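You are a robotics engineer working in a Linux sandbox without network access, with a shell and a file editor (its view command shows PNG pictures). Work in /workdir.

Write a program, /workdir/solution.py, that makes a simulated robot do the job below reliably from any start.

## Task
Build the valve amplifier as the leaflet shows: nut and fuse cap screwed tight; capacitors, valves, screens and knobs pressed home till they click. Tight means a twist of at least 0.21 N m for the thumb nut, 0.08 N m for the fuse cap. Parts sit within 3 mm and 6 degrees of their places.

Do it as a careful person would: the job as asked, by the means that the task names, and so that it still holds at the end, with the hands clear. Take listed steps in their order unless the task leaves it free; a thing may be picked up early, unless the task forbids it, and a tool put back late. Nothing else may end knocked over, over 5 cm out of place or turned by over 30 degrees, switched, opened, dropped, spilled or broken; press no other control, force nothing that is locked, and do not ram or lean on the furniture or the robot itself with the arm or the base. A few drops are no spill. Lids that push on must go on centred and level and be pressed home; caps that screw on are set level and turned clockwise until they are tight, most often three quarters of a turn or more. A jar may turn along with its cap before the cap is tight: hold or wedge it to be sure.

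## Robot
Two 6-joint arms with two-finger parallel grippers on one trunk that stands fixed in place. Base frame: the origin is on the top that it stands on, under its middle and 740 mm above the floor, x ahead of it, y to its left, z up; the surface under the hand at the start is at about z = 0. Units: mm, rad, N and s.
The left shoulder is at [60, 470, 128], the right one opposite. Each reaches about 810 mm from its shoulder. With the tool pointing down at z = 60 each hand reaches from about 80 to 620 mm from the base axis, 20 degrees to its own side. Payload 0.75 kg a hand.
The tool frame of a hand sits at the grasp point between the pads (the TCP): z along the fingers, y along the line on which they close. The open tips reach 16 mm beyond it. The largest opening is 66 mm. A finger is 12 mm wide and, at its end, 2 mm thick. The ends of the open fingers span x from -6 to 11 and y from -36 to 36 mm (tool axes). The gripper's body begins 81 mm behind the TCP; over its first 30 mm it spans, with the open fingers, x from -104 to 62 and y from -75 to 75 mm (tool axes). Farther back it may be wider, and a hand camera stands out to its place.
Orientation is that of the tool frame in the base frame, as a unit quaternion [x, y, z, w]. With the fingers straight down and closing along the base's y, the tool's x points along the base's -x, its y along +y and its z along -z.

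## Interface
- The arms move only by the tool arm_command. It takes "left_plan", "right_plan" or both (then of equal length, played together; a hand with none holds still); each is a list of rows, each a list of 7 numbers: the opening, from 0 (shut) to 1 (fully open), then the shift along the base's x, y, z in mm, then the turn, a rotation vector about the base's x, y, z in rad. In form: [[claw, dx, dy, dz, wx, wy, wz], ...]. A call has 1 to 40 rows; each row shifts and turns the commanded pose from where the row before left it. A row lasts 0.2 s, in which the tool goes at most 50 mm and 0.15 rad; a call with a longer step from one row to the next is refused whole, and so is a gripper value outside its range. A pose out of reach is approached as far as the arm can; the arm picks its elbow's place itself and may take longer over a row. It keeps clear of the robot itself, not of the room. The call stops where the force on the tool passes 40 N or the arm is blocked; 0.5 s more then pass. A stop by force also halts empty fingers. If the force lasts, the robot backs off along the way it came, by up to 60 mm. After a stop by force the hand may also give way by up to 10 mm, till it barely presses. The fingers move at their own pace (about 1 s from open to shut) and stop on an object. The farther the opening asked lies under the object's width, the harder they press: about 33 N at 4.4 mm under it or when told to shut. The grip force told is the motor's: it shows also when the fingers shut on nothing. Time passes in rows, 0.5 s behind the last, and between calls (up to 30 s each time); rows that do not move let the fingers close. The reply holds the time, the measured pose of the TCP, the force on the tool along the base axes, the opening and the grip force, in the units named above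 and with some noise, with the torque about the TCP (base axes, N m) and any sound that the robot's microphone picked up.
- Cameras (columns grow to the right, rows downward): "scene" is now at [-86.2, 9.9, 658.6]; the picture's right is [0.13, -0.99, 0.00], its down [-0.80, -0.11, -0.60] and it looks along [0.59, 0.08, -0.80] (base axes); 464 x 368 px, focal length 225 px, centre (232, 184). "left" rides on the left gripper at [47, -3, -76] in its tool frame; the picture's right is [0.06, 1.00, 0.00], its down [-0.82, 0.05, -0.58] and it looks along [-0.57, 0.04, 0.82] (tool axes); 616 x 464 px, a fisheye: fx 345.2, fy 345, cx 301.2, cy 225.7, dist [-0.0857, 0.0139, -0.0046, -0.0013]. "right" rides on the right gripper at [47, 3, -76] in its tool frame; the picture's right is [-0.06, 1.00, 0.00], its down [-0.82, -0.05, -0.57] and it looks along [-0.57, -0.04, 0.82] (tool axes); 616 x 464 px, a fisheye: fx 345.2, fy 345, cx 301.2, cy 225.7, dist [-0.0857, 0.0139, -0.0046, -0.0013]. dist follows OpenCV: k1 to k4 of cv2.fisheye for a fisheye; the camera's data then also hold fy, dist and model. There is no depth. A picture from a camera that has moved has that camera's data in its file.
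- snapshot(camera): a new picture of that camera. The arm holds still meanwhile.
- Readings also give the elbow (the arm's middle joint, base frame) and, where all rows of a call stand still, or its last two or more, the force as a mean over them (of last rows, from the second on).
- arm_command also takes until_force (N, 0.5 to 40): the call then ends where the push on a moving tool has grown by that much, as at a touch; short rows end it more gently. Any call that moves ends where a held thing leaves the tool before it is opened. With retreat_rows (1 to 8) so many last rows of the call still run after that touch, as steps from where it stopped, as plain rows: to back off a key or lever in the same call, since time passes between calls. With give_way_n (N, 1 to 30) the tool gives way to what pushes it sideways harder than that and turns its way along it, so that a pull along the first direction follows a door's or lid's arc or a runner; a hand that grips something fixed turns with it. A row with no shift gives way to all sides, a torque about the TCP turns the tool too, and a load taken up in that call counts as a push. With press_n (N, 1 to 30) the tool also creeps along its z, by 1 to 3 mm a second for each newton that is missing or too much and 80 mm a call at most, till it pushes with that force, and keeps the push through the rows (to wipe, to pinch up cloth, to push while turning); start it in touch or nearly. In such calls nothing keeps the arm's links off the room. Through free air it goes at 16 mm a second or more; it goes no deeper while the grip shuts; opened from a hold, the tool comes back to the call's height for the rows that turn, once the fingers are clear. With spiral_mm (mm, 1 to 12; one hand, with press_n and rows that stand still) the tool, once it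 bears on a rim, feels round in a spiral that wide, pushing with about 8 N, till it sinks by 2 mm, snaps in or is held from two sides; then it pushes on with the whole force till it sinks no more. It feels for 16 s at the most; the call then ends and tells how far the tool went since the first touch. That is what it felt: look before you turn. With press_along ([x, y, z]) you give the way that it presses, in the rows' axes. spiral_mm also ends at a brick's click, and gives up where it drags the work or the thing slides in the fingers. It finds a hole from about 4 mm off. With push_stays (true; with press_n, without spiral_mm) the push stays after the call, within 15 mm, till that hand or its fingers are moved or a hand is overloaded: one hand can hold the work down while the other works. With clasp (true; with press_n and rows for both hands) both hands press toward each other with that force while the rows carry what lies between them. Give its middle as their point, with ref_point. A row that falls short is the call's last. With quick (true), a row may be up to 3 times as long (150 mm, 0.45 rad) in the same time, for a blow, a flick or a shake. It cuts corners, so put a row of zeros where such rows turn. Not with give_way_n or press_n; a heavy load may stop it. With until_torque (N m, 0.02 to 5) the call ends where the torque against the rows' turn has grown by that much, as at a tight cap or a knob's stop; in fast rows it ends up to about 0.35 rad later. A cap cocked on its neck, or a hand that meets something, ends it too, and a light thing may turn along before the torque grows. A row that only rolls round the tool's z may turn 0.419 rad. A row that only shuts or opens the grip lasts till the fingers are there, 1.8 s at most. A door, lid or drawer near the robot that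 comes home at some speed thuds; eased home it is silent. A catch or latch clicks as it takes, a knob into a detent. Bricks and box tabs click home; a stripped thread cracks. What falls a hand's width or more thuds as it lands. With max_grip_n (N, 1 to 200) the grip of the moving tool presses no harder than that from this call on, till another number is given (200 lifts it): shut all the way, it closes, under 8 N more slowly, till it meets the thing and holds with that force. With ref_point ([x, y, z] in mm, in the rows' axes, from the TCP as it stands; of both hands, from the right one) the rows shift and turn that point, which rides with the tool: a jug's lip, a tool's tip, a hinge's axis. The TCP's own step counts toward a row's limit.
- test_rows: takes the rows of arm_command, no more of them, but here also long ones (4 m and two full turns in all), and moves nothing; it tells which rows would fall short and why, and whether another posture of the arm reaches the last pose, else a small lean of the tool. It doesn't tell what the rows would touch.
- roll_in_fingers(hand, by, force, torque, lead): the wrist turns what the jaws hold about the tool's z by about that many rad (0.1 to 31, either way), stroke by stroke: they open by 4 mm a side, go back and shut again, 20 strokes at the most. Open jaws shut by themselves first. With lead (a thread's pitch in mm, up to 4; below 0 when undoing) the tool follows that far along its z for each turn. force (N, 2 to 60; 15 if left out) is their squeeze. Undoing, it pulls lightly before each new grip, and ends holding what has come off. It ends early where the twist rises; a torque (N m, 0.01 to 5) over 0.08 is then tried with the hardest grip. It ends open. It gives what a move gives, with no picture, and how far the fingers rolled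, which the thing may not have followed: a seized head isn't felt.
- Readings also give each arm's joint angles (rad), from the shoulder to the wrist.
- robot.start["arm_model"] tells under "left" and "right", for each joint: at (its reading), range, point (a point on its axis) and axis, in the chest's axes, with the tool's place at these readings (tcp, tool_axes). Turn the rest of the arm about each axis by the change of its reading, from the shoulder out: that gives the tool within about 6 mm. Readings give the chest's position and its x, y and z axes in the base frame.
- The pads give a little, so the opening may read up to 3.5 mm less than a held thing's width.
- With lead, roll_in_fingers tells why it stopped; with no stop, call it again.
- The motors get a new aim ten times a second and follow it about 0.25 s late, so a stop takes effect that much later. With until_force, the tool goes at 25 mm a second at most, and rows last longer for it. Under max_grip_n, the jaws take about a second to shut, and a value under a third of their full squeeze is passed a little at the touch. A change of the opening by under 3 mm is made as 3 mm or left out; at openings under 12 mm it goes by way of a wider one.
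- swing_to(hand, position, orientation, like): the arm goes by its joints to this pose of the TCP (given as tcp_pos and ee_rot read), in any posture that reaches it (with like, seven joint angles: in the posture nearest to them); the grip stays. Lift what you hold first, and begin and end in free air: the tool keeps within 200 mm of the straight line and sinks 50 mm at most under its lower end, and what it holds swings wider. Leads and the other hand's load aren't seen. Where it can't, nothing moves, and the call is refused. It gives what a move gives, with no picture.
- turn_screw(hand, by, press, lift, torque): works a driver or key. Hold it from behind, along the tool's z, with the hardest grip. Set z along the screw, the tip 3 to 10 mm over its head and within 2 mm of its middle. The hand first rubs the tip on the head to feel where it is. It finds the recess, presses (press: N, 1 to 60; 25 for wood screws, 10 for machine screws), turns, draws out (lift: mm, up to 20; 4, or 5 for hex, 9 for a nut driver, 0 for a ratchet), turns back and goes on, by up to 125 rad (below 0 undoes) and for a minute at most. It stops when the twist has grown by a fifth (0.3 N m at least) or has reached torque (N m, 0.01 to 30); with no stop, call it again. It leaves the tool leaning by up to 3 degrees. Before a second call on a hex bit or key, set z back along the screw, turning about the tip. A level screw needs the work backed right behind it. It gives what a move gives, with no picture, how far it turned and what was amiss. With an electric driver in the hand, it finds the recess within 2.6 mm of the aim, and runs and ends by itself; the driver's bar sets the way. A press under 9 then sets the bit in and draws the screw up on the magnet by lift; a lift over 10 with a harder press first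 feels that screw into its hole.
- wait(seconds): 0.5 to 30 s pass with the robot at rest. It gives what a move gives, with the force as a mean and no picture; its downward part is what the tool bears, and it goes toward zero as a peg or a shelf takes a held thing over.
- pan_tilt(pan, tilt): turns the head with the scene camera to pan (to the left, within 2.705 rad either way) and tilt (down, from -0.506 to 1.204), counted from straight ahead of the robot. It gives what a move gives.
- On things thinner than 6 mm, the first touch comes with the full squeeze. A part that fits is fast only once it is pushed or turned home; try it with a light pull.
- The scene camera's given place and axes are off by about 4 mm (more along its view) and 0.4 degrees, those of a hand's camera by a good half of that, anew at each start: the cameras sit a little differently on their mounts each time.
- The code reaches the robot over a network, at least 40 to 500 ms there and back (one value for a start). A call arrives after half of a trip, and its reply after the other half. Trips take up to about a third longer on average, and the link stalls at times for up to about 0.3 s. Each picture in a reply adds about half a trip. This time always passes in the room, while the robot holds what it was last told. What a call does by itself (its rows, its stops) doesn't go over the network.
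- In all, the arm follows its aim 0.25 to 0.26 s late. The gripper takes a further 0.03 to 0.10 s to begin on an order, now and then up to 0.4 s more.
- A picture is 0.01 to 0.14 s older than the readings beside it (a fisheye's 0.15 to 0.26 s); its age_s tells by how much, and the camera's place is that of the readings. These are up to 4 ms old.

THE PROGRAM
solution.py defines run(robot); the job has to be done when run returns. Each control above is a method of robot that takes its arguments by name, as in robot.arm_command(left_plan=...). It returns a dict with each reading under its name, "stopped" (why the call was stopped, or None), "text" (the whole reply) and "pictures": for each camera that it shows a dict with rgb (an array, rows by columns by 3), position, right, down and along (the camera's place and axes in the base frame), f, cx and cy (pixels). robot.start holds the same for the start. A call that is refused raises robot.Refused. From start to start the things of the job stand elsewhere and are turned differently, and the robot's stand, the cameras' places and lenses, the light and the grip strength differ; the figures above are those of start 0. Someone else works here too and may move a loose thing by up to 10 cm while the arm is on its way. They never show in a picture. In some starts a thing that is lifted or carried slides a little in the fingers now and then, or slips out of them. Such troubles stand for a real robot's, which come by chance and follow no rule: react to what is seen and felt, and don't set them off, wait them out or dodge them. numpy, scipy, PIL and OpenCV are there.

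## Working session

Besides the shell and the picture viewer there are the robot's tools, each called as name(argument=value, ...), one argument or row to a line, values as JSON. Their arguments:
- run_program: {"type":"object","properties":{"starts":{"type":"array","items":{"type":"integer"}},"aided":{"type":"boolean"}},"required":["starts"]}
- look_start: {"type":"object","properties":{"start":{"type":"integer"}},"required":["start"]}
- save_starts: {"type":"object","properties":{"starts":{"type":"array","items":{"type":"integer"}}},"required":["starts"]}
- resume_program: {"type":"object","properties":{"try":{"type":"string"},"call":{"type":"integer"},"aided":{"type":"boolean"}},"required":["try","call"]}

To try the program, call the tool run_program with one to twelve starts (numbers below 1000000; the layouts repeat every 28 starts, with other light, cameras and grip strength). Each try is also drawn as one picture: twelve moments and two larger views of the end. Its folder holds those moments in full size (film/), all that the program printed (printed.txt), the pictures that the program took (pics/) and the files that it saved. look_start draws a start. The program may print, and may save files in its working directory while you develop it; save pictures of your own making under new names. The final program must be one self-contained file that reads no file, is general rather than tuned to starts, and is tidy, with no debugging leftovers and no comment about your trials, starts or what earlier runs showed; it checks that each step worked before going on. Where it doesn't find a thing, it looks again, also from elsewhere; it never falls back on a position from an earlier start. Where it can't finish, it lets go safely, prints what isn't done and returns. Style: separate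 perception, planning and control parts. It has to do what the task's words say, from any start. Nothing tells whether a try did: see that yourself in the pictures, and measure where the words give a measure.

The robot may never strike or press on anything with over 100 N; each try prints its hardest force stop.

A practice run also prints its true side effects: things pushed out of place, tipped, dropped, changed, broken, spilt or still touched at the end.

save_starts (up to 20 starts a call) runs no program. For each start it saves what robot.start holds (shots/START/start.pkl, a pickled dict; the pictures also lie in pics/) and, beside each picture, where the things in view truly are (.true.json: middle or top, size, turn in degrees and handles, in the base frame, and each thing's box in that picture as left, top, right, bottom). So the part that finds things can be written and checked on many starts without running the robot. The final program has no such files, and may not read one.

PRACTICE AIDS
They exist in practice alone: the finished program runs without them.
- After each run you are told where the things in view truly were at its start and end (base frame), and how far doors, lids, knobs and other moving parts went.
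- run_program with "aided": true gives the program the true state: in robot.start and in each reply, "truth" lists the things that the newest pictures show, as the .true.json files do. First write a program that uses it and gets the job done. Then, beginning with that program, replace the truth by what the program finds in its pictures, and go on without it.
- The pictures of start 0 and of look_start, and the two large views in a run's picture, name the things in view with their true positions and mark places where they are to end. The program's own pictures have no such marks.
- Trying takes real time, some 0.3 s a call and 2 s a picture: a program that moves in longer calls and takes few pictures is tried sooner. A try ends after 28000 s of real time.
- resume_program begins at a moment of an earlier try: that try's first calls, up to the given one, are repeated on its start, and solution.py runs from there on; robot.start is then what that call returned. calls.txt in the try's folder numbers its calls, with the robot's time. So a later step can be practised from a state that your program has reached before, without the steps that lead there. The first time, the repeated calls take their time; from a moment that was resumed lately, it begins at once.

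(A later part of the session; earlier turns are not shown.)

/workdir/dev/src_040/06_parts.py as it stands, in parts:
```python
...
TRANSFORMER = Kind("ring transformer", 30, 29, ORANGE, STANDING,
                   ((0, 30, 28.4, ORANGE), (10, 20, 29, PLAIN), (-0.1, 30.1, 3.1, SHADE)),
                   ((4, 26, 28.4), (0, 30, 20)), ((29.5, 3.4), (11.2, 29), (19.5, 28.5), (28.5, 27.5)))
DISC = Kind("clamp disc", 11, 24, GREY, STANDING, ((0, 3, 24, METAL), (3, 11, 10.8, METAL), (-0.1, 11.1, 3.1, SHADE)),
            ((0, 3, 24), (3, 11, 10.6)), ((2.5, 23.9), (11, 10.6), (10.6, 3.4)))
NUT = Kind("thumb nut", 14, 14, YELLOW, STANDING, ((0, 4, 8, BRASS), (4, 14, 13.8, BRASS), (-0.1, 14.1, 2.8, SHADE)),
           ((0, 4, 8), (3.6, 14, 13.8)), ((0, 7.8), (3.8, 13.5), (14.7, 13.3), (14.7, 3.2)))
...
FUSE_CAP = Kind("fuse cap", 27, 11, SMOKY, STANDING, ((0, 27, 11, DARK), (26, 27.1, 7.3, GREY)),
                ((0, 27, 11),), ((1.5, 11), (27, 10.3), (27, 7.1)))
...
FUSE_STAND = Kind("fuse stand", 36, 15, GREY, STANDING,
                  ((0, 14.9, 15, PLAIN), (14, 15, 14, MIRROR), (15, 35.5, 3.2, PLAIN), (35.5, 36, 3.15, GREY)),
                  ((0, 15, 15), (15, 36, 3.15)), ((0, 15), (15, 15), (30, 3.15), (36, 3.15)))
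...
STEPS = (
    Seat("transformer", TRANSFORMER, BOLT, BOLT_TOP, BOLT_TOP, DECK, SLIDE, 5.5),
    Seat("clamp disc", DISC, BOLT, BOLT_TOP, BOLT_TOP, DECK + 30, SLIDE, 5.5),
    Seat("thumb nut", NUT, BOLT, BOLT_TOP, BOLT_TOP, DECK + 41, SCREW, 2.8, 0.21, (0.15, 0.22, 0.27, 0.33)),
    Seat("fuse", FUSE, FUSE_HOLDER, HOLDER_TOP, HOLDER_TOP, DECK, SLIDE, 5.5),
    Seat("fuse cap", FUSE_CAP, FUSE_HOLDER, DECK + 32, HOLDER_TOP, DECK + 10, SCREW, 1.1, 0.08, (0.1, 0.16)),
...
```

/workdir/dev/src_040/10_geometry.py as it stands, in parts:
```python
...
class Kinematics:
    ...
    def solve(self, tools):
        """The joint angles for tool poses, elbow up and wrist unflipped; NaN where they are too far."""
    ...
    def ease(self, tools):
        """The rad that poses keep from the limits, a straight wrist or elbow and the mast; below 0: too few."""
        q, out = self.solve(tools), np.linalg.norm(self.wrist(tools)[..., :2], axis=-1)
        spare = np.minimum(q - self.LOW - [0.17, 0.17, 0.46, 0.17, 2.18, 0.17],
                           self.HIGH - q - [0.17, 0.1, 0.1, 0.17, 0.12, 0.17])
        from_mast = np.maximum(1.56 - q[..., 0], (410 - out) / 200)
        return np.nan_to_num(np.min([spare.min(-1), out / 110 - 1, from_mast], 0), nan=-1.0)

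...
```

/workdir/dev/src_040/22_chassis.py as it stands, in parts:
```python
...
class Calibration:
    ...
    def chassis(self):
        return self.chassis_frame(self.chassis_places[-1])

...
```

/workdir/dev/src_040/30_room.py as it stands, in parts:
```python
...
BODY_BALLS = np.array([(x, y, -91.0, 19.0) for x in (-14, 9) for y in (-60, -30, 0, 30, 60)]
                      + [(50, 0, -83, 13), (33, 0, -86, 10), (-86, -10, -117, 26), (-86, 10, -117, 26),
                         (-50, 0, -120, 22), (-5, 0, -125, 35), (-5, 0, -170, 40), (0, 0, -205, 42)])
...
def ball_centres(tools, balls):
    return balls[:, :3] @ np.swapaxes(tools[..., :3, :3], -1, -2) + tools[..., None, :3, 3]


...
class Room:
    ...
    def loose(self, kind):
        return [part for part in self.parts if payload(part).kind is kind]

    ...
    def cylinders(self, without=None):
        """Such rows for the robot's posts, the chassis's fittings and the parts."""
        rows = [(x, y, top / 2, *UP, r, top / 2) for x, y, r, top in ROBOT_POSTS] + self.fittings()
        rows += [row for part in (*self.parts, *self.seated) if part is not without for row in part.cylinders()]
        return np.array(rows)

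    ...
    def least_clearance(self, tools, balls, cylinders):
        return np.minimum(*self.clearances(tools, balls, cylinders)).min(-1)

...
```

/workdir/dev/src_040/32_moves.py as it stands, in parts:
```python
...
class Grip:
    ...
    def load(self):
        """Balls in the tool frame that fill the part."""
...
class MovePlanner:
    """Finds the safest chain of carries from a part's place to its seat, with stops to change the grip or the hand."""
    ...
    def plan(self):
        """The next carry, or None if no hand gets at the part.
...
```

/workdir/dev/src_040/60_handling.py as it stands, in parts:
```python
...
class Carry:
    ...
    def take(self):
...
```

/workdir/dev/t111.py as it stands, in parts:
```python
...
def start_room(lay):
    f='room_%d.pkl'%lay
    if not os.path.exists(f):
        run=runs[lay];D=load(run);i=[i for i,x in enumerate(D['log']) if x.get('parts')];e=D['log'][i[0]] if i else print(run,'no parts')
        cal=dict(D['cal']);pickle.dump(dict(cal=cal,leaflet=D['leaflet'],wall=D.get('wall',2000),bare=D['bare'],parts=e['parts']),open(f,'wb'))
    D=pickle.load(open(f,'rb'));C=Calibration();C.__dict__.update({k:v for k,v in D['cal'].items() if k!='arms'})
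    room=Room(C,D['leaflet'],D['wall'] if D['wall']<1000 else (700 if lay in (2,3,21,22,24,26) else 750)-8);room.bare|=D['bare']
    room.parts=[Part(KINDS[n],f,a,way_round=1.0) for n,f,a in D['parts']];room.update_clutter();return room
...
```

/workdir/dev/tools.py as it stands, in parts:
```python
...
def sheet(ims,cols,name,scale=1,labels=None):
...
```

View /workdir/runs/040_start467/film.png

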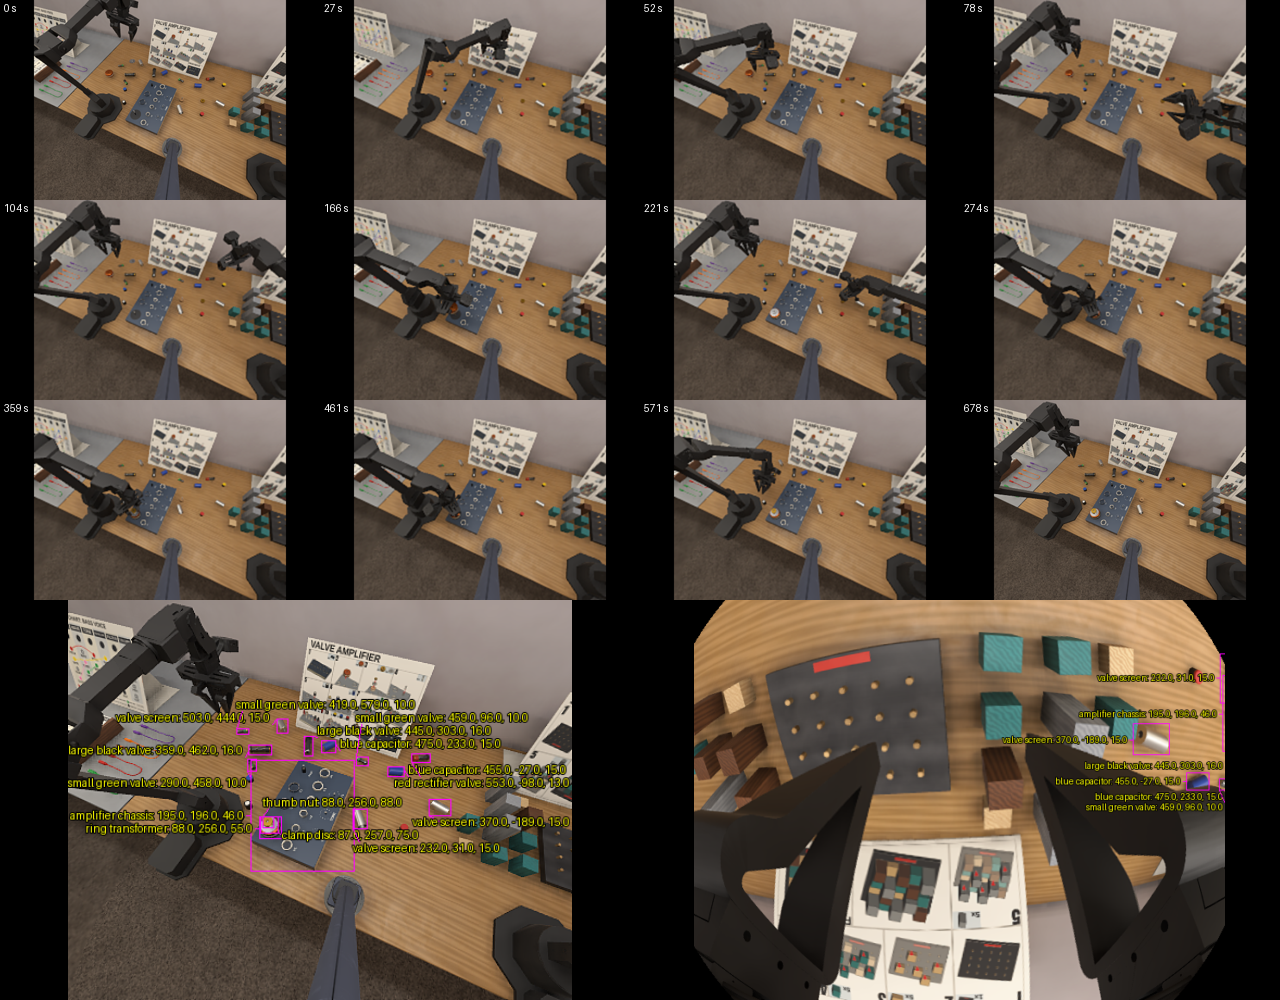

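```bash
cd /workdir/dev; for d in /workdir/runs/*_start*; do s=${d##*start}; if [ $((s%28)) = 19 ]; then echo $d $(ls $d/notes.txt 2>/dev/null); grep -A14 "===== fuse cap" $d/notes.txt 2>/dev/null | sed -E 's/ +/ /g' | cut -c1-200; fi; done; cat > t150.py <<'E'
from t111 import *
import json
room=start_room(19);room.filled=list(STEPS[:4]);room.parts=[p for p in room.parts if p.kind not in (TRANSFORMER,DISC,NUT,FUSE_STAND)]
part=room.loose(FUSE_CAP)[0];print(part.middle,room.calibration.chassis[:3,3],[(p.kind.name,p.middle) for p in room.parts if np.linalg.norm(p.middle-part.middle)<150])
sh=[]
for k in range(7):
    m=MovePlanner(room,part,STEPS[4],sh).plan();arm=room.calibration.arms[m.side];T=m.take.tool
    c=ball_centres(T[None],BODY_BALLS)[0];fs=(np.linalg.norm((c-arm.shoulder)[:,:2],axis=1)-BODY_BALLS[:,3])
    print(m.side,m.grip.slant,'%.1f'%m.cost,'x',T[:3,0],'z',T[:3,2],'q',arm.solve(T),'ease %.2f'%arm.ease(T),'from shoulder %.0f'%fs.min(),c[fs.argmin()],'body',room.least_clearance(T[None],BODY_BALLS,room.cylinders(part)),m.stop and m.stop.middle);sh.append((m.side,m.grip.slant))
for n in (241,267,293,319,345,356):
    d=json.load(open('/workdir/runs/040_start467/pics/%d_left.json'%n));print(n,d['position'],d['along'],d['right'])
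sheet([cv2.imread('/workdir/runs/040_start467/pics/%d_left.png'%n)[...,::-1] for n in (241,267,293,319,345,356)],3,'s',scale=.8)
E
OMP_NUM_THREADS=1 python3 t150.py; sed -n 1,140p src/30_room.py
```

```text
/workdir/runs/009_start19
/workdir/runs/024_start327 /workdir/runs/024_start327/notes.txt
[226 482s] ===== fuse cap
[228 486s] look fuse cap standing fit 0.04 view 1.00 way 0.00 0.00 moved [ 0.9 -0.3 0. ] turn 0.00
[230 489s] look fuse cap standing fit 0.40 view 1.00 way 0.00 0.00 moved [ 1.1 -0. 0. ] turn 0.00
[230 489s] plan left 36 21.95 6.00 [140.4 380.1 13.5] [0. 0. 1.] -> (([300. , 380. , 13.5]), 'standing')
[231 492s] left hand out of reach, approached as far as the arm can: row 5 (row 5: the arm would meet the robot's body; short by 10.0 mm and 0.14 rad)
[231 492s] TRAVEL STOP 22
[236 499s] left hand out of reach, approached as far as the arm can: row 2 (row 2: the arm would meet the robot's body; short by 3.0 mm and 0.0 rad)
[238 502s] settled 4 [-0.1 2.5 0.5] [ 0.3 0.1 -0.3]
[239 504s] left hand out of reach, approached as far as the arm can: row 4 (row 4: the arm would meet the robot's body; short by 7.0 mm and 0.0 rad)
[240 505s] left hand out of reach, approached as far as the arm can: row 1 (row 1: the arm would meet the robot's body; short by 3.0 mm and 0.017 rad)
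[240 505s] at False [ -0.2 -0.1 -13.6] [ 2.9 -5. 6.2]
[241 506s] left hand out of reach, approached as far as the arm can: row 1 (row 1: the arm would meet the robot's body; short by 3.0 mm and 0.017 rad)
[241 506s] at False [ -0.2 -0.2 -13.5] [ 2.6 -5.3 5.7]
[242 507s] gap 21.50 of 22
[242 507s] taken [-13.2 -1.9 35. ] [ 33.8 0.3 -46.2]
/workdir/runs/040_start467
[139.26 380.13  13.5 ] [193.54 198.87   0.  ] [('blue knob', array([232.01, 432.74,   9.75])), ('fuse cap', array([139.26, 380.13,  13.5 ]))]
left 36 26.8 x [-0.78  0.21  0.59] z [-0.57  0.15 -0.81] q [0.55 0.01 2.51 0.18 1.24 0.17] ease 0.49 from shoulder 122 [156.78 375.43 119.22] body [17.52] [300.  380.   13.5]
left 43 27.6 x [-0.73  0.1   0.68] z [-0.68  0.09 -0.73] q [0.45 0.1  2.48 0.23 1.3  0.18] ease 0.52 from shoulder 131 [169.49 376.15 116.75] body [21.53] [300.  380.   13.5]
left 36 38.8 x [-0.78  0.21  0.59] z [-0.57  0.15 -0.81] q [0.55 0.01 2.51 0.18 1.24 0.17] ease 0.49 from shoulder 122 [156.78 375.43 119.22] body [17.52] [300.  380.   13.5]
left 43 39.6 x [-0.73  0.1   0.68] z [-0.68  0.09 -0.73] q [0.45 0.1  2.48 0.23 1.3  0.18] ease 0.52 from shoulder 131 [169.49 376.15 116.75] body [21.53] [300.  380.   13.5]
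left 28 41.1 x [-0.62  0.62  0.47] z [-0.33  0.33 -0.88] q [ 0.82 -0.11  2.56  0.02  1.18  0.02] ease 0.44 from shoulder 106 [138.75 380.64 122.7 ] body [8.11] [300.  380.   13.5]
left 36 50.8 x [-0.78  0.21  0.59] z [-0.57  0.15 -0.81] q [0.55 0.01 2.51 0.18 1.24 0.17] ease 0.49 from shoulder 122 [156.78 375.43 119.22] body [17.52] [300.  380.   13.5]
left 43 51.6 x [-0.73  0.1   0.68] z [-0.68  0.09 -0.73] q [0.45 0.1  2.48 0.23 1.3  0.18] ease 0.52 from shoulder 131 [169.49 376.15 116.75] body [21.53] [300.  380.   13.5]
241 [161.7, 346.8, 194.9] [-0.0006, -0.0898, -0.996] [0.5782, 0.8126, -0.0736]
267 [157.4, 346.4, 193.8] [-0.0045, -0.085, -0.9964] [0.5702, 0.8182, -0.0724]
293 [179.1, 397.7, 192.0] [0.0064, -0.3451, -0.9386] [0.2578, 0.9074, -0.3319]
319 [157.9, 346.4, 192.9] [-0.0118, -0.081, -0.9967] [0.5683, 0.8195, -0.0733]
345 [149.6, 331.3, 195.9] [0.0701, 0.0389, -0.9968] [0.3772, 0.924, 0.0626]
356 [181.6, 396.3, 194.7] [0.024, -0.352, -0.9357] [0.2716, 0.9031, -0.3327]


# =====================================================================================================
# Planning: clearance, paths and views
# =====================================================================================================

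FINGER_BALLS = np.array([(x, y, z, r) for xs, y, z, r in (
    ((-4.5, 7.5), 1.3, 14.5, 1.5), ((-3.5, 7.5), 2.6, 8.0, 2.6), ((-3.0, 7.5), 4.3, 0.0, 4.0),
    ((-5.0, 8.0), 6.8, -10.0, 6.0), ((-7.0, 8.0), 10.5, -24.0, 8.5), ((-10.0, 9.0), 15.0, -40.0, 12.0),
    ((-15.0, 15.0), 18.0, -60.0, 15.0)) for x in xs])
BODY_BALLS = np.array([(x, y, -91.0, 19.0) for x in (-14, 9) for y in (-60, -30, 0, 30, 60)]
                      + [(50, 0, -83, 13), (33, 0, -86, 10), (-86, -10, -117, 26), (-86, 10, -117, 26),
                         (-50, 0, -120, 22), (-5, 0, -125, 35), (-5, 0, -170, 40), (0, 0, -205, 42)])
NO_BALLS = np.zeros((0, 4))


def hand_balls(gap, load=NO_BALLS):
    """Balls (centre, radius) in the tool frame that fill the hand and what it holds."""
    finger = FINGER_BALLS + [0, gap / 2, 0, 0]
    return np.r_[finger, finger * [1, -1, 1, 1], BODY_BALLS, load]


def ball_centres(tools, balls):
    return balls[:, :3] @ np.swapaxes(tools[..., :3, :3], -1, -2) + tools[..., None, :3, 3]


def corner_distance(sideways, lengthways):
    """The signed distance from a prism, given those from its outline and from its ends."""
    outside = np.sqrt(np.maximum(sideways, 0) ** 2 + np.maximum(lengthways, 0) ** 2)
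    return outside + np.minimum(np.maximum(sideways, lengthways), 0)


class Room:
    """What the arms have to keep clear of."""

    CELL = 5.0
    CORNER = np.array([-100.0, -900.0])
    CLUTTER_HEIGHT = 95.0
    TABLE_FRONT, TABLE_BACK = -35.0, 720.0

    def __init__(self, calibration, leaflet, wall):
        self.calibration, self.leaflet, self.wall = calibration, leaflet, wall
        self.parts, self.filled = [], []
        steps = np.meshgrid(np.arange(180), np.arange(380), [0], indexing="ij")
        self.cells = np.stack(steps, -1)[:, :, 0] * self.CELL + np.r_[self.CORNER, 0]
        self.bare = self.cells[..., 0] < self.TABLE_FRONT
        self.to_clutter = np.full(self.bare.shape, -50.0, np.float32)

    def update_clutter(self):
        """Whatever place was neither seen bare nor is taken by a known thing may hold someone else's things."""
        self.bare |= self.from_known(self.cells + 8 * UP, self.cylinders()) < 14
        clutter = cv2.morphologyEx(np.uint8(~self.bare), cv2.MORPH_OPEN, np.ones((3, 3)))
        outside, inside = (cv2.distanceTransform(mask, cv2.DIST_L2, 5) for mask in (1 - clutter, clutter))
        self.to_clutter = (outside - inside) * np.float32(self.CELL)

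    @property
    def seated(self):
        return [Part.at(seat.kind, seat.frame(self.calibration.chassis, seat.home)) for seat in self.filled]

    def loose(self, kind):
        return [part for part in self.parts if payload(part).kind is kind]

    def fittings(self):
        """Rows of middle, axis, radius and half height for what stands out of the deck."""
        posts = ([(*BOLT, 3, BOLT_TOP), (*FUSE_HOLDER, 7, HOLDER_TOP)] + [(*at, 3, SHAFT_TOP) for at in DIALS.values()]
                 + [(x, y, r + 1, RIM_TOP) for x, y, *_, r in (*VALVE_RINGS.values(), *CLIP_RINGS.values())])
        return [(*carry(self.calibration.chassis, [x, y, (top + DECK) / 2]), *UP, r, (top - DECK) / 2)
                for x, y, r, top in posts]

    def cylinders(self, without=None):
        """Such rows for the robot's posts, the chassis's fittings and the parts."""
        rows = [(x, y, top / 2, *UP, r, top / 2) for x, y, r, top in ROBOT_POSTS] + self.fittings()
        rows += [row for part in (*self.parts, *self.seated) if part is not without for row in part.cylinders()]
        return np.array(rows)

    def from_furniture(self, points):
        """Distances from the chassis's box, the wall and the leaflet, which is a board on a base with a prop behind."""
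        box = np.abs(carry(inverse(self.calibration.chassis), points)) - [*DECK_HALF, DECK]
        x, y, z = np.moveaxis(carry(inverse(self.leaflet), points), -1, 0)
        before = z * math.sin(LEAFLET_LEAN) - x * math.cos(LEAFLET_LEAN)
        over = z - LEAFLET_SIZE[1] * math.cos(LEAFLET_LEAN)
        beside, wedge = np.abs(y) - LEAFLET_SIZE[0] / 2, np.maximum(before, over)
        return np.min([corner_distance(corner_distance(box[..., 0], box[..., 1]), box[..., 2]),
                       corner_distance(beside, np.maximum(wedge, np.minimum(-before - 12, z - 8))),
                       corner_distance(beside + 35, wedge), self.wall - points[..., 0]], 0)

    def from_clutter(self, points):
        sideways = sample(self.to_clutter, ((points[..., :2] - self.CORNER) / self.CELL)[..., ::-1], -50)
        return corner_distance(sideways, points[..., 2] - self.CLUTTER_HEIGHT)

    def from_known(self, points, cylinders):
        if points.size > 30000:
            halves = np.array_split(points.reshape(-1, 3), 2)
            return np.concatenate([self.from_known(half, cylinders) for half in halves]).reshape(points.shape[:-1])
        flat, cylinders = points.reshape(-1, 3).astype(np.float32), cylinders.astype(np.float32)
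        middles, axes = cylinders[:, :3], cylinders[:, 3:6]
        along = flat @ axes.T - (middles * axes).sum(1)
        squared = (flat ** 2).sum(1)[:, None] - 2 * flat @ middles.T + (middles ** 2).sum(1) - along ** 2
        near = corner_distance(np.sqrt(np.maximum(squared, 0)) - cylinders[:, 6], np.abs(along) - cylinders[:, 7])
        return np.minimum(near.min(1), self.from_furniture(flat)).reshape(points.shape[:-1])

    def distances(self, points, cylinders):
        """How far points lie from the nearest thing that stands on the table."""
        return np.minimum(self.from_known(points, cylinders), self.from_clutter(points))

    def clearances(self, tools, balls, cylinders):
        """For each tool pose and each ball, its clearance from things and its height over the table."""
        centres = ball_centres(tools, balls)
        return self.distances(centres, cylinders) - balls[:, 3], centres[..., 2] - balls[:, 3]

    def least_clearance(self, tools, balls, cylinders):
        return np.minimum(*self.clearances(tools, balls, cylinders)).min(-1)

    def in_work_area(self, points):
        """Which points lie over the part of the table where this job's things can be."""
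        return (off_robot(points) & (points[..., 0] > self.TABLE_FRONT + 5) & (points[..., 0] < self.TABLE_BACK)
                & (self.from_furniture(points) > 0) & (np.abs(carry(inverse(self.leaflet), points)[..., 1]) < 570))

    def hidden(self, eye, points):
        """Which points the chassis or the leaflet hide from an eye."""
        steps = (eye - points)[..., None, :] * np.array([0.03, 0.07, 0.12, 0.2, 0.3, 0.45, 0.6, 0.8])[:, None]
        return (self.from_furniture(points[..., None, :] + steps) < 0).any(-1)


def travel_time(start, end):
    """Roughly how many seconds a move between two postures takes."""
    change = np.abs(end - start)
    return np.maximum(2.0 * change[..., :3].max(-1), 1.4 * change[..., 3:].max(-1))


def transit(room, arm, start, end, balls, margin):
    """Postures that lead from one to another, with the arm raised no more than needed to keep clear on the way."""
    share = np.linspace(0, 1, 5 + int(6 * travel_time(start, end)))
    cylinders, best = room.cylinders(), None
    for lift, ramp in [(0.0, 1)] + [(lift, ramp) for lift in (0.08, 0.16, 0.25, 0.35, 0.5, 0.7) for ramp in (0.3, 0.1)]:
        hump = np.sin(np.clip(np.minimum(share, 1 - share) / ramp, 0, 1) * math.pi / 2)
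        progress = np.clip(1.2 * share - 0.1, 0, 1) if ramp == 0.1 else share
        path = start + progress[:, None] * (end - start) + hump[:, None] * lift * np.array([0, -1, 0.3, 0, 0.4, 0])
        path = np.clip(path, np.minimum(arm.LOW + 0.1, np.minimum(start, end)),
                       np.maximum(arm.HIGH - 0.1, np.maximum(start, end)))
```

View /workdir/runs/040_start467/film/10_571s.png

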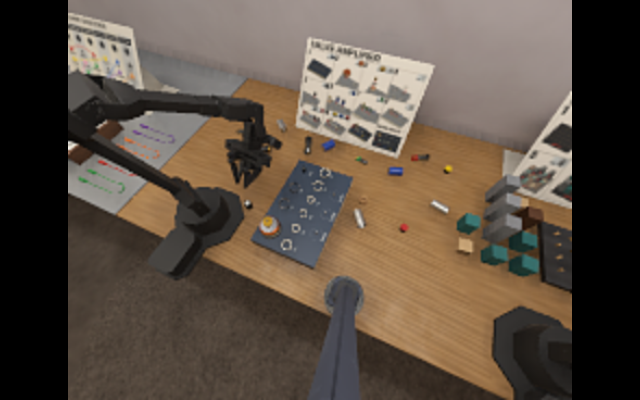

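```bash
cd /workdir; ls runs | tail -20; cmp solution.py dev/final_040.py && echo same; ls runs/040_start448 runs/040_start448/film; cat runs/040_start467/printed.txt | tail -30
```

```text
038_start403
038_start414
038_start419
038_start434
039_start392
039_start397
039_start414
039_start419
040_start448
040_start452
040_start453
040_start454
040_start457
040_start458
040_start459
040_start460
040_start463
040_start467
040_start468
040_start470
same
runs/040_start448:
calls.txt
film
film.png
pics
printed.txt
solution.py

runs/040_start448/film:
00_0s.png
01_53s.png
02_107s.png
03_211s.png
04_300s.png
05_503s.png
06_697s.png
07_1018s.png
08_1190s.png
09_1466s.png
10_1714s.png
11_2001s.png
Stopped, since the fingers do not get down beside the fuse cap. Not done: fuse cap, C1, C2, V2, V3, V4, screen V2, screen V3, screen V4, V1, V5, V6, GAIN, TONE, LEVEL.
```

```bash
cd /workdir/dev; wc -l src/*; grep -n "from_shoulder\|def reach_down\|shun" -r src | head -40
```

```text
    10 src/00_head.py
    24 src/05_kit.py
   200 src/06_parts.py
   149 src/10_geometry.py
   198 src/20_pictures.py
   230 src/22_chassis.py
    34 src/24_table.py
   301 src/26_parts.py
   113 src/27_edges.py
    82 src/28_deck.py
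   249 src/30_room.py
   225 src/32_moves.py
   269 src/40_hand.py
   179 src/50_scout.py
   390 src/60_handling.py
    95 src/70_build.py
  2748 total
src/60_handling.py:30:    def reach_down(self):
src/32_moves.py:100:    def __init__(self, room, part, seat, shunned, favoured=None):
src/32_moves.py:101:        """Grips (side, slant) that have failed are shunned; the hand that has just looked at the part is favoured."""
src/32_moves.py:102:        self.room, self.seat, self.shunned, self.favoured = room, seat, shunned, favoured
src/32_moves.py:137:            from_shoulder = (np.linalg.norm((centres - arm.shoulder)[..., :2], axis=-1) - radii).min(-1)
src/32_moves.py:139:            costs[usable] = (np.where(body > 1, cramped, np.inf) + 0.02 * np.maximum(136 - from_shoulder, 0) ** 2
src/32_moves.py:178:            here[0][0] += 12 * self.shunned.count((side, grip.slant)) + 4 * (self.favoured not in (side, None))
src/70_build.py:16:    def choose(self, seat, near, shunned):
src/70_build.py:23:            move = MovePlanner(room, part, seat, shunned).plan()
src/70_build.py:29:    def confirm(self, part, move, seat, shunned):
src/70_build.py:33:            move = MovePlanner(self.rig.room, part, seat, shunned, side).plan()
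src/70_build.py:42:        near, shunned, troubles = seat.frame(self.rig.calibration.chassis, 0)[:3, 3], [], []
src/70_build.py:46:                part, move = self.choose(seat, near, shunned)
src/70_build.py:49:                    part, move = self.confirm(part, move, seat, shunned)
src/70_build.py:62:                    shunned.append((move.side, move.grip.slant))
```

```bash
cd /workdir/dev; cat src/32_moves.py; cat src/70_build.py
```

```text
# =====================================================================================================
# Planning: grips, and the way of a part to its seat
# =====================================================================================================

# For each kind: the width that the fingers meet, the height of their tips from above, and the height of a slanted grip.
HOLDS = {TRANSFORMER: (58, 6, 15), DISC: (21.6, 4.8, 8), NUT: (28, 3.5, 7), FUSE: (6.3, 20, 25), FUSE_CAP: (22, 9, 15),
         CAPACITOR: (30, 20, 28), SCREEN: (29, 25, 31), GREEN_VALVE: (20, 19, 30), RED_VALVE: (26, 29, 38),
         BLACK_VALVE: (31, 40, 47), RED_KNOB: (23, 7, 11), BLUE_KNOB: (23, 7, 11), YELLOW_KNOB: (23, 7, 11)}
UPRIGHT_SLANTS, REACHING_SLANTS = (0, 10, -10, 20, -20, 28, -28), (35, 42)
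RAISING_SLANTS = (36, 43, 50, -48, -55, -61)
RELAYING_SLANTS = (75, -75, 90, -90, 105, -105, 116, -116, 128, -128, 142, -142)
FLANGE_SLANTS, TOPPLING_TILT = (124, -135, 150, -150, 180), math.radians(73)
SPINS = np.array([pose(rotation(UP * angle)) for angle in np.arange(48) * math.pi / 24])


class Grip:
    """How a part sits in the fingers: they close across its axis, and slant by so many degrees from it."""

    def __init__(self, kind, slant):
        self.kind, self.slant = kind, slant
        self.width, tips, height = HOLDS[kind]
        turn = hand_turn(0, math.radians(slant))
        place = -turn @ (PAD * [kind not in (NUT, FUSE_CAP), 1, 1])
        corners = place + TIP * turn[:, 2] + TIP_EDGES[:, None] * turn[:, 0]
        if slant in UPRIGHT_SLANTS + REACHING_SLANTS:
            place[2] += tips - corners[:, 2].min()
        elif kind is DISC and abs(slant) > 90:
            self.width = 2 * kind.radius
            place[2] += kind.height - 2 - corners[:, 2].max()
        else:
            beyond = max((np.sign(slant) * corners[:, 0]).max() - kind.radius + 2.5, 0)
            place += [-np.sign(slant) * beyond, 0, height]
        self.tool = pose(turn, place)

    @property
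    def load(self):
        """Balls in the tool frame that fill the part."""
        kind = self.kind
        heights = np.linspace(0.3 * min(kind.radius, kind.height), kind.height - 0.3 * min(kind.radius, kind.height), 4)
        if kind.height > 1.5 * kind.radius:
            centres, radius = heights[:, None] * UP, kind.radius
        else:
            radius = kind.height / 2 + 1
            centres = (kind.radius - radius + 2) * SPINS[::6, :3, 0] + UP * kind.height / 2
        return np.c_[carry(inverse(self.tool), centres), np.full(len(centres), radius)]


def lowest_tip(tool):
    """The height of the lowest corner of the fingertips."""
    return tool[2, 3] + TIP * tool[2, 2] + (TIP_EDGES * tool[2, 0]).min()


def payload(part):
    """What the fingers take of a find."""
    return Part(FUSE, part.foot + UP * FUSE_IN_STAND, UP) if part.kind is FUSE_STAND else part


def aligned(tool, held, foot, axis):
    """The pose near that of the tool which puts the part held in it on this foot and axis."""
    frame = tool @ held
    return nudged(frame, np.r_[foot - frame[:3, 3], turn_between(frame[:3, 2], axis)]) @ inverse(held)


def free_roll(room, arm, tool):
    """The angles of the last joint between which the hand can roll from this pose: back first, then forth."""
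    angles = np.arange(-60, 61) * 0.1
    tools = tool @ np.array([pose(rotation(UP * angle)) for angle in angles])
    spin = arm.solve(tool)[5] - arm.sign * angles
    free = (room.least_clearance(tools, BODY_BALLS, room.cylinders()) > 10) & (np.abs(spin) < 2.75)
    return spin[60 - np.argmin(np.r_[free[59::-1], False])], spin[60 + np.argmin(np.r_[free[61:], False])]


@dataclass
class Stance:
    """Where a hand stands to take or leave a part, and how far it opens there."""

    tool: np.ndarray
    opening: float


@dataclass
class Move:
    """One carry of a part, to its seat or to a stop on the table."""

    side: str
    grip: Grip
    take: Stance
    leave: Stance
    stop: Part
    cost: float


class MovePlanner:
    """Finds the safest chain of carries from a part's place to its seat, with stops to change the grip or the hand."""

    HOVER, STOP_COST = 50.0, 14.0

    def __init__(self, room, part, seat, shunned, favoured=None):
        """Grips (side, slant) that have failed are shunned; the hand that has just looked at the part is favoured."""
        self.room, self.seat, self.shunned, self.favoured = room, seat, shunned, favoured
        self.part = payload(part)
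        self.fitting_slants = (0,) if seat.way == SCREW else UPRIGHT_SLANTS + REACHING_SLANTS * (seat.kind is FUSE)
        self.cylinders = room.cylinders(without=part)

    def finger_costs(self, tools, grip):
        """For each tool pose, the cost and size of the opening that best keeps the fingers off the neighbours."""
        openings, costs = np.minimum(grip.width + np.array([16, 10, 6]), MAX_GAP), []
        for opening, extra in zip(openings, (0, 1, 3)):
            things, table = self.room.clearances(tools, hand_balls(opening)[:2 * len(FINGER_BALLS)], self.cylinders)
            near, low = things.min(-1), table.min(-1)
            cost = extra + 0.5 * np.maximum(4 - near, 0) ** 2 + 6 * np.maximum(1 - low, 0)
            costs.append(np.where((near > -3) & (low > -2.2), cost, np.inf))
        return np.min(costs, 0), openings[np.argmin(costs, 0)]

    def view_costs(self, tools):
        """Costs for the hand's camera looking out over the chassis's edge and not across its deck."""
        seen = carry(inverse(self.room.calibration.chassis), tools[:, :3, 3] - 90 * tools[:, :3, 0])
        return np.clip((np.abs(seen[:, :2]) - DECK_HALF).max(1) / 12, 0, 4)

    def rate(self, arm, grip, frames, rise, in_the_open=False, at_seat=False):
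        """For each frame of the part, the cost of the best stance, its tool pose and its opening."""
        tools = frames[:, None] @ SPINS[::4 if in_the_open else 1] @ grip.tool
        roll = np.abs(tools[..., 2, 1])
        usable = (tools[..., 2, 2] < (-0.55 if grip.slant > 0 else -0.45)) & (roll < (0.01 if in_the_open else 0.51))
        ease = np.full(usable.shape, -1.0)
        ease[usable] = np.minimum(arm.ease(tools[usable]), arm.ease(shifted(tools[usable], UP * rise)) + 0.05)
        usable = ease > (0 if in_the_open else -0.1)
        costs, openings = np.full(usable.shape, np.inf), np.full(usable.shape, min(grip.width + 24, MAX_GAP), float)
        if usable.any():
            q, chosen, ease, roll = arm.solve(tools[usable]), tools[usable], ease[usable], roll[usable]
            centres, radii = ball_centres(chosen, BODY_BALLS), BODY_BALLS[:, 3]
            raised = centres + UP * rise * np.array([0.5, 1.0])[:, None, None, None]
            body = np.minimum(self.room.least_clearance(chosen, BODY_BALLS, self.cylinders),
                              (self.room.from_furniture(raised) - radii).min((0, 2)))
            from_shoulder = (np.linalg.norm((centres - arm.shoulder)[..., :2], axis=-1) - radii).min(-1)
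            cramped = 0.04 * np.maximum(22 - body, 0) ** 2 + 12 * np.maximum(7 - body, 0)
            costs[usable] = (np.where(body > 1, cramped, np.inf) + 0.02 * np.maximum(136 - from_shoulder, 0) ** 2
                             + 25 * np.maximum(0.25 - ease, 0) + 300 * np.maximum(-ease, 0) + 40 * roll ** 2 + 5 * roll
                             + np.abs(q) @ [0, 0, 0, 0.5, 0, 0.4] + 4 * np.maximum(0.8 - q[:, 4], 0))
            if not in_the_open:
                extra, openings[usable] = self.finger_costs(chosen, grip)
                costs[usable] += extra + at_seat * self.view_costs(chosen)
        best = np.arange(len(frames)), costs.argmin(1)
        return costs[best], tools[best], openings[best]

    def stops(self, count, tilt=0.0):
        """Poses of the part, with its axis so far from upright, at free places of the table, and a cost for each.

        The best lie near its way, with room around them, and not near the table's edge.
        """
        spots = self.room.cells[::8, ::8].reshape(-1, 3)
        from_edge = spots[:, 0] - self.room.TABLE_FRONT
        usable = self.room.in_work_area(spots) & (from_edge > 50)
        spots, exposed = spots[usable], np.maximum(145 - from_edge[usable], 0)
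        kind, sine, cosine = self.part.kind, math.sin(tilt), math.cos(tilt)
        free = self.room.distances(spots + UP * 10, self.cylinders) - max(kind.radius, sine * kind.height / 2)
        target = self.seat.frame(self.room.calibration.chassis, 0)[:3, 3]
        detour = np.linalg.norm(spots - self.part.middle, axis=1) + np.linalg.norm(spots - target, axis=1)
        order = np.argsort(detour + 6 * np.maximum(60 - free, 0))
        order = order[free[order] > 22][:count]
        extras = 0.004 * detour[order] + 0.1 * np.maximum(50 - free[order], 0) + 0.08 * exposed[order]
        axes = sine * SPINS[::6 if sine > 0.1 else len(SPINS), :3, 0] + cosine * UP
        middles = spots[order] + UP * (sine * kind.radius + abs(cosine) * kind.height / 2)
        return ([Part(kind, middle - axis * kind.height / 2, axis) for middle in middles for axis in axes],
                np.repeat(extras, len(axes)))

    def search(self, slants, stops, extras):
        """The first carry of the cheapest chain over these stops, or None."""
        start, end = self.part.frame, self.seat.frame(self.room.calibration.chassis, self.seat.home)
        between = np.array([stop.frame for stop in stops]).reshape(-1, 4, 4)
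        holds, rated = [(side, Grip(self.part.kind, slant)) for side in SIDES for slant in slants], []
        for side, grip in holds:
            arm = self.room.calibration.arms[side]
            here = self.rate(arm, grip, start[None], self.HOVER + 15 * bool(self.part.seat))
            there = self.rate(arm, grip, end[None], self.seat.clear - self.seat.home + 15, at_seat=True)
            here[0][0] += 12 * self.shunned.count((side, grip.slant)) + 4 * (self.favoured not in (side, None))
            there[0][0] += 0.004 * grip.slant ** 2 + 0.25 * abs(grip.slant)
            if grip.slant not in self.fitting_slants:
                there[0][0] = np.inf
            rated.append([np.concatenate(v) for v in zip(here, there, self.rate(arm, grip, between, self.HOVER, True))])
        costs = np.array([cost for cost, _, _ in rated])
        to_go = np.r_[np.inf, 0.0, np.full(len(stops), np.inf)]
        topples = [stop.topples for stop in stops]
        for _ in range(3):
            onward = (costs + to_go).min(1)
            to_go[2:] = np.where(topples, 0, (costs[:, 2:] + onward[:, None]).min(0)) + self.STOP_COST + extras
        if self.part.astray:
            to_go[1] = np.inf
        totals = costs[:, :1] + costs + to_go
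        hold, node = np.unravel_index(totals.argmin(), totals.shape)
        if not np.isfinite(totals[hold, node]):
            return None
        take, leave = (Stance(rated[hold][1][i], rated[hold][2][i]) for i in (0, node))
        return Move(*holds[hold], take, leave, stops[node - 2] if node > 1 else None, totals[hold, node])

    def plan(self):
        """The next carry, or None if no hand gets at the part.

        A disc that lies on its back is taken by its flange, tipped past its edge and left to fall on its face.
        """
        if self.part.kind is DISC and self.part.axis[2] < 0:
            (tipped, a), (flat, b) = self.stops(30, TOPPLING_TILT), self.stops(40, math.pi)
            return self.search(FLANGE_SLANTS, tipped + flat, np.r_[a, b])
        best = self.search(self.fitting_slants, [], np.zeros(0))
        if (best is None or best.cost > 1.5 * self.STOP_COST) and self.part.kind is not FUSE:
            best = self.search(UPRIGHT_SLANTS + RAISING_SLANTS, *self.stops(90))
        if best is None or best.cost > 3.5 * self.STOP_COST:
            (standing, a), (lying, b) = self.stops(40), self.stops(25, math.pi / 2)
            wider = self.search(UPRIGHT_SLANTS + RAISING_SLANTS + RELAYING_SLANTS, standing + lying, np.r_[a, b])
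            best = min(filter(None, (best, wider)), key=lambda move: move.cost, default=None)
        return best

    def refuge(self, move):
        """A free place on the table where the part can be left with the grip of this carry, and the stance there."""
        if move.stop and self.part.astray:
            return move.stop, move.leave
        stops, extras = self.stops(90)
        frames = np.array([stop.frame for stop in stops]).reshape(-1, 4, 4)
        costs, tools, openings = self.rate(self.room.calibration.arms[move.side], move.grip, frames, self.HOVER, True)
        if not np.isfinite(costs).any():
            return self.part, move.take
        best = (costs + extras).argmin()
        return stops[best], Stance(tools[best], openings[best])


# =====================================================================================================
# The job
# =====================================================================================================

class Builder:
    """Works through the leaflet's steps, in their order."""

    MOST_CARRIES, MOST_TROUBLES, SPARE_FITTINGS = 14, 6, 3

    def __init__(self, robot):
        self.rig = Rig(robot)
        self.scout = Scout(self.rig)

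    def choose(self, seat, near, shunned):
        """A part for a seat, with its next carry: one that is loose on the chassis, or else the nearest in reach."""
        room = self.rig.room
        if not room.loose(seat.kind):
            self.scout.search(seat.kind, near, Scout.EVERYWHERE)
        loose = sorted(room.loose(seat.kind), key=lambda part: np.linalg.norm(part.middle - near))
        for part in [part for part in loose if part.seat or part.astray] or loose:
            move = MovePlanner(room, part, seat, shunned).plan()
            if move:
                return part, move
        room.parts = [part for part in room.parts if part.seat or part not in loose]
        raise Trouble(f"no {seat.kind.name} is to be seen where a hand gets at it")

    def confirm(self, part, move, seat, shunned):
        """The part as seen from close by with the hand that is to take it, and the carry planned anew for that."""
        for _ in range(3):
            side, part = move.side, self.scout.inspect(part, move)
            move = MovePlanner(self.rig.room, part, seat, shunned, side).plan()
            if move is None:
                raise Trouble(f"no hand gets at the {seat.kind.name}")
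            if move.side == side:
                break
        return part, move

    def do(self, seat):
        """Brings a part to a seat and tells whether it got fast there; after a trouble it tries another grip."""
        near, shunned, troubles = seat.frame(self.rig.calibration.chassis, 0)[:3, 3], [], []
        for _ in range(self.MOST_CARRIES):
            move = job = None
            try:
                part, move = self.choose(seat, near, shunned)
                near = part.middle
                if not part.seat:
                    part, move = self.confirm(part, move, seat, shunned)
                note('plan', move.side, move.grip.slant, float(move.cost), move.take.opening - move.grip.width, part.middle, part.axis, '->', move.stop and (move.stop.middle, move.stop.state))
                job = (Carry if move.stop else Fitting)(self.scout, part, move, seat)
                job.take()
                job.deliver()
                if not move.stop:
                    return seat in self.rig.room.filled
                near = move.stop.middle
            except Trouble as trouble:
                note('TROUBLE', trouble)
                note('picture', job and job.hand.look() and 'trouble')
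                troubles.append(trouble)
                if move and (job or part in self.rig.room.parts):
                    shunned.append((move.side, move.grip.slant))
                if job:
                    job.back_out()
                if len(troubles) == self.MOST_TROUBLES or (job and job.in_seat):
                    raise
        raise Trouble(f"the {seat.kind.name} does not get to its place")

    def fill_one(self, seats):
        """Fills one of these like seats and tells which: a part that does not click in one is moved on to the next."""
        for seat in islice(cycle(seats), len(seats) + self.SPARE_FITTINGS):
            note('=====', seat.name)
            if self.do(seat):
                return seat
        raise Trouble(f"the {seats[0].kind.name} does not click home")

    def build(self):
        undone = list(STEPS)
        try:
            self.scout.survey()
            note('stock', len(self.rig.room.parts))
            while undone:
                undone.remove(self.fill_one([seat for seat in undone if seat.kind is undone[0].kind]))
            print("The amplifier is built.")
        except Trouble as trouble:
            note('GIVEN UP', trouble)
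            print(f"Stopped, since {trouble}. Not done: {', '.join(seat.name for seat in undone)}.")
        for hand in self.rig.hands.values():
            with suppress(Trouble):
                if self.rig.room:
                    hand.park()


def run(robot):
    Builder(robot).build()
```

```bash
cd /workdir/dev; sed -n 1,140p src/60_handling.py; cat t150.py
```

```text
# =====================================================================================================
# Control: handling one part
# =====================================================================================================

class Carry:
    """One hand's work on a part that is meant for a seat: it takes the part and leaves it at a stop on the table."""

    def __init__(self, scout, source, move, seat):
        self.scout, self.room, self.rig = scout, scout.room, scout.rig
        self.source, self.move, self.seat, self.kind = source, move, seat, seat.kind
        self.hand = self.rig.use(move.side)
        self.grasp = self.held = None
        self.in_seat = self.rig.latched = False

    @property
    def part(self):
        return Part.at(self.kind, self.hand.tool @ self.held)

    @property
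    def gripped(self):
        return -4.5 < self.hand.gap - self.move.grip.width < 2.5

    def check_grip(self):
        note('gap', self.hand.gap, 'of', self.move.grip.width)
        if not self.gripped:
            raise Trouble(f"the {self.kind.name} is not in the fingers")

    def reach_down(self):
        """Lowers the open fingers on either side of the part."""
        hand, stance = self.hand, self.move.take.tool
        above = shifted(stance, UP * (self.source.top + 9 - lowest_tip(stance)))
        hand.claw = self.move.take.opening / MAX_GAP
        hand.come_over(above, 20)
        for _ in range(2):
            hand.settle(above, 1.8, 4)
            met = hand.correct(shifted(stance, UP * 6), until_force=20) or hand.correct(stance, 30)
            miss = step_between(hand.tool, stance)
            note('at', bool(met), miss[:3], hand.force)
            if not met and (np.hypot(*miss[:2]) > 1.8 or miss[2] < -1.5):
                met = hand.correct(stance, 30)
                note('at', bool(met), step_between(hand.tool, stance)[:3], hand.force)
            if not met and step_between(hand.tool, stance)[2] > -8:
                return
            hand.go(above)
        raise Trouble(f"the fingers do not get down beside the {self.kind.name}")

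    def take(self):
        hand = self.hand
        self.reach_down()
        hand.shut()
        if self.gripped or self.source.seat:
            self.room.parts.remove(self.source)
        self.check_grip()
        held = inverse(hand.tool) @ payload(self.source).frame
        squaring = turn_between(held[:3, 2], unit(held[:3, 2] * [1, 0, 1]))
        self.grasp = self.held = nudged(held, np.r_[0, -held[1, 3], 0, squaring])
        note('taken', held[:3, 3], held[:3, 2] * 57.3, held=self.held, kind=self.kind.name)
        hand.load = self.move.grip.load
        if self.source.kind is FUSE_STAND:
            self.room.parts.append(Part(EMPTY_STAND, self.source.foot, UP))
            hand.rise(22, 20.0)
        elif self.source.seat:
            hand.rise(self.source.seat.clear - self.source.seat.home + 8, 25.0)
        elif self.source.astray:
            hand.rise(18, 25.0)
        hand.rise(45)
        self.check_grip()

    def let_go(self, opening):
        height = 45 if self.held is None else self.part.top + 28 - lowest_tip(self.hand.tool)
        self.hand.load, self.held = NO_BALLS, None
        self.hand.open_to(opening)
        self.hand.rise(height)

    def set_down(self, stop, stance):
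        hand = self.hand
        goal = aligned(stance.tool, self.held, payload(stop).foot, stop.axis)
        hand.come_over(shifted(goal, UP * 25), 20)
        self.check_grip()
        hand.settle(shifted(goal, UP * 14), 1 if self.kind is FUSE else 4, 4)
        for _ in range(3):
            hand.touch_down(hand.tool[2, 3] - goal[2, 3] + 22)
            note('touch', 'z off', hand.tool[2, 3] - goal[2, 3], hand.force)
            if hand.tool[2, 3] - goal[2, 3] < 4.5:
                break
        self.check_grip()
        left = Part(stop.kind, np.r_[self.part.foot[:2], stop.foot[2]], stop.axis, way_round=1.0)
        self.room.parts.append(left.at_rest())
        self.let_go(stance.opening)

    def deliver(self):
        self.set_down(self.move.stop, self.move.leave)

    def back_out(self):
        """After a trouble: puts back what is still in the fingers, gets the hand clear and looks for what was lost."""
        if self.held is not None and self.gripped and not self.in_seat:
            with suppress(Trouble):
                self.hand.rise(30)
                if self.source.seat or self.source.astray or self.source.kind is FUSE_STAND:
                    self.set_down(*MovePlanner(self.room, self.source, self.seat, []).refuge(self.move))
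                else:
                    self.set_down(self.source, self.move.take)
                return
        lost, place = self.held is not None and not self.in_seat, self.hand.tool[:3, 3]
        self.let_go(self.move.leave.opening if self.in_seat else self.move.take.opening)
        if lost:
            self.scout.search(self.kind, place, Scout.NEAR)


class Fitting(Carry):
    """A carry that ends with the part made fast in its seat."""

    PECK_ROUNDS = [[np.zeros(2)] * 2 + [radius * heading(math.radians(first + 120 * k))[:2] for k in range(3)]
                   for radius, first in ((1.0, 30), (1.0, 90), (1.8, 0))]
    TIP_MIDDLE, DEEPER = np.array([3.5, 0.0, TIP]), np.array([0.4, 0.0, -3.0])

    def __init__(self, scout, source, move, seat):
        super().__init__(scout, source, move, seat)
        self.chassis, self.aside = self.room.calibration.chassis, np.zeros(2)

    @property
    def offset(self):
        """How far the part's foot is beside its seat, in the chassis's axes, and its height."""
        return carry(inverse(self.seat.frame(self.chassis, 0)), self.part.foot)

    @property
    def depth(self):
        """How far the part's foot is below the entry of its seat."""
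        return self.seat.entry - self.offset[2]

    @property
    def centred(self):
        """Whether the fingers hold the part by its full width and have not strayed from its seat."""
        return -3 < self.hand.gap - self.move.grip.width < 1 and np.hypot(*self.offset[:2]) < 4.5

    def goal(self, height, aside=(0, 0)):
        """The tool pose that puts the part's foot at this height over its seat."""
        frame = self.seat.frame(self.chassis, height)
from t111 import *
import json
room=start_room(19);room.filled=list(STEPS[:4]);room.parts=[p for p in room.parts if p.kind not in (TRANSFORMER,DISC,NUT,FUSE_STAND)]
part=room.loose(FUSE_CAP)[0];print(part.middle,room.calibration.chassis[:3,3],[(p.kind.name,p.middle) for p in room.parts if np.linalg.norm(p.middle-part.middle)<150])
sh=[]
for k in range(7):
    m=MovePlanner(room,part,STEPS[4],sh).plan();arm=room.calibration.arms[m.side];T=m.take.tool
    c=ball_centres(T[None],BODY_BALLS)[0];fs=(np.linalg.norm((c-arm.shoulder)[:,:2],axis=1)-BODY_BALLS[:,3])
    print(m.side,m.grip.slant,'%.1f'%m.cost,'x',T[:3,0],'z',T[:3,2],'q',arm.solve(T),'ease %.2f'%arm.ease(T),'from shoulder %.0f'%fs.min(),c[fs.argmin()],'body',room.least_clearance(T[None],BODY_BALLS,room.cylinders(part)),m.stop and m.stop.middle);sh.append((m.side,m.grip.slant))
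for n in (241,267,293,319,345,356):
    d=json.load(open('/workdir/runs/040_start467/pics/%d_left.json'%n));print(n,d['position'],d['along'],d['right'])
sheet([cv2.imread('/workdir/runs/040_start467/pics/%d_left.png'%n)[...,::-1] for n in (241,267,293,319,345,356)],3,'s',scale=.8)
```

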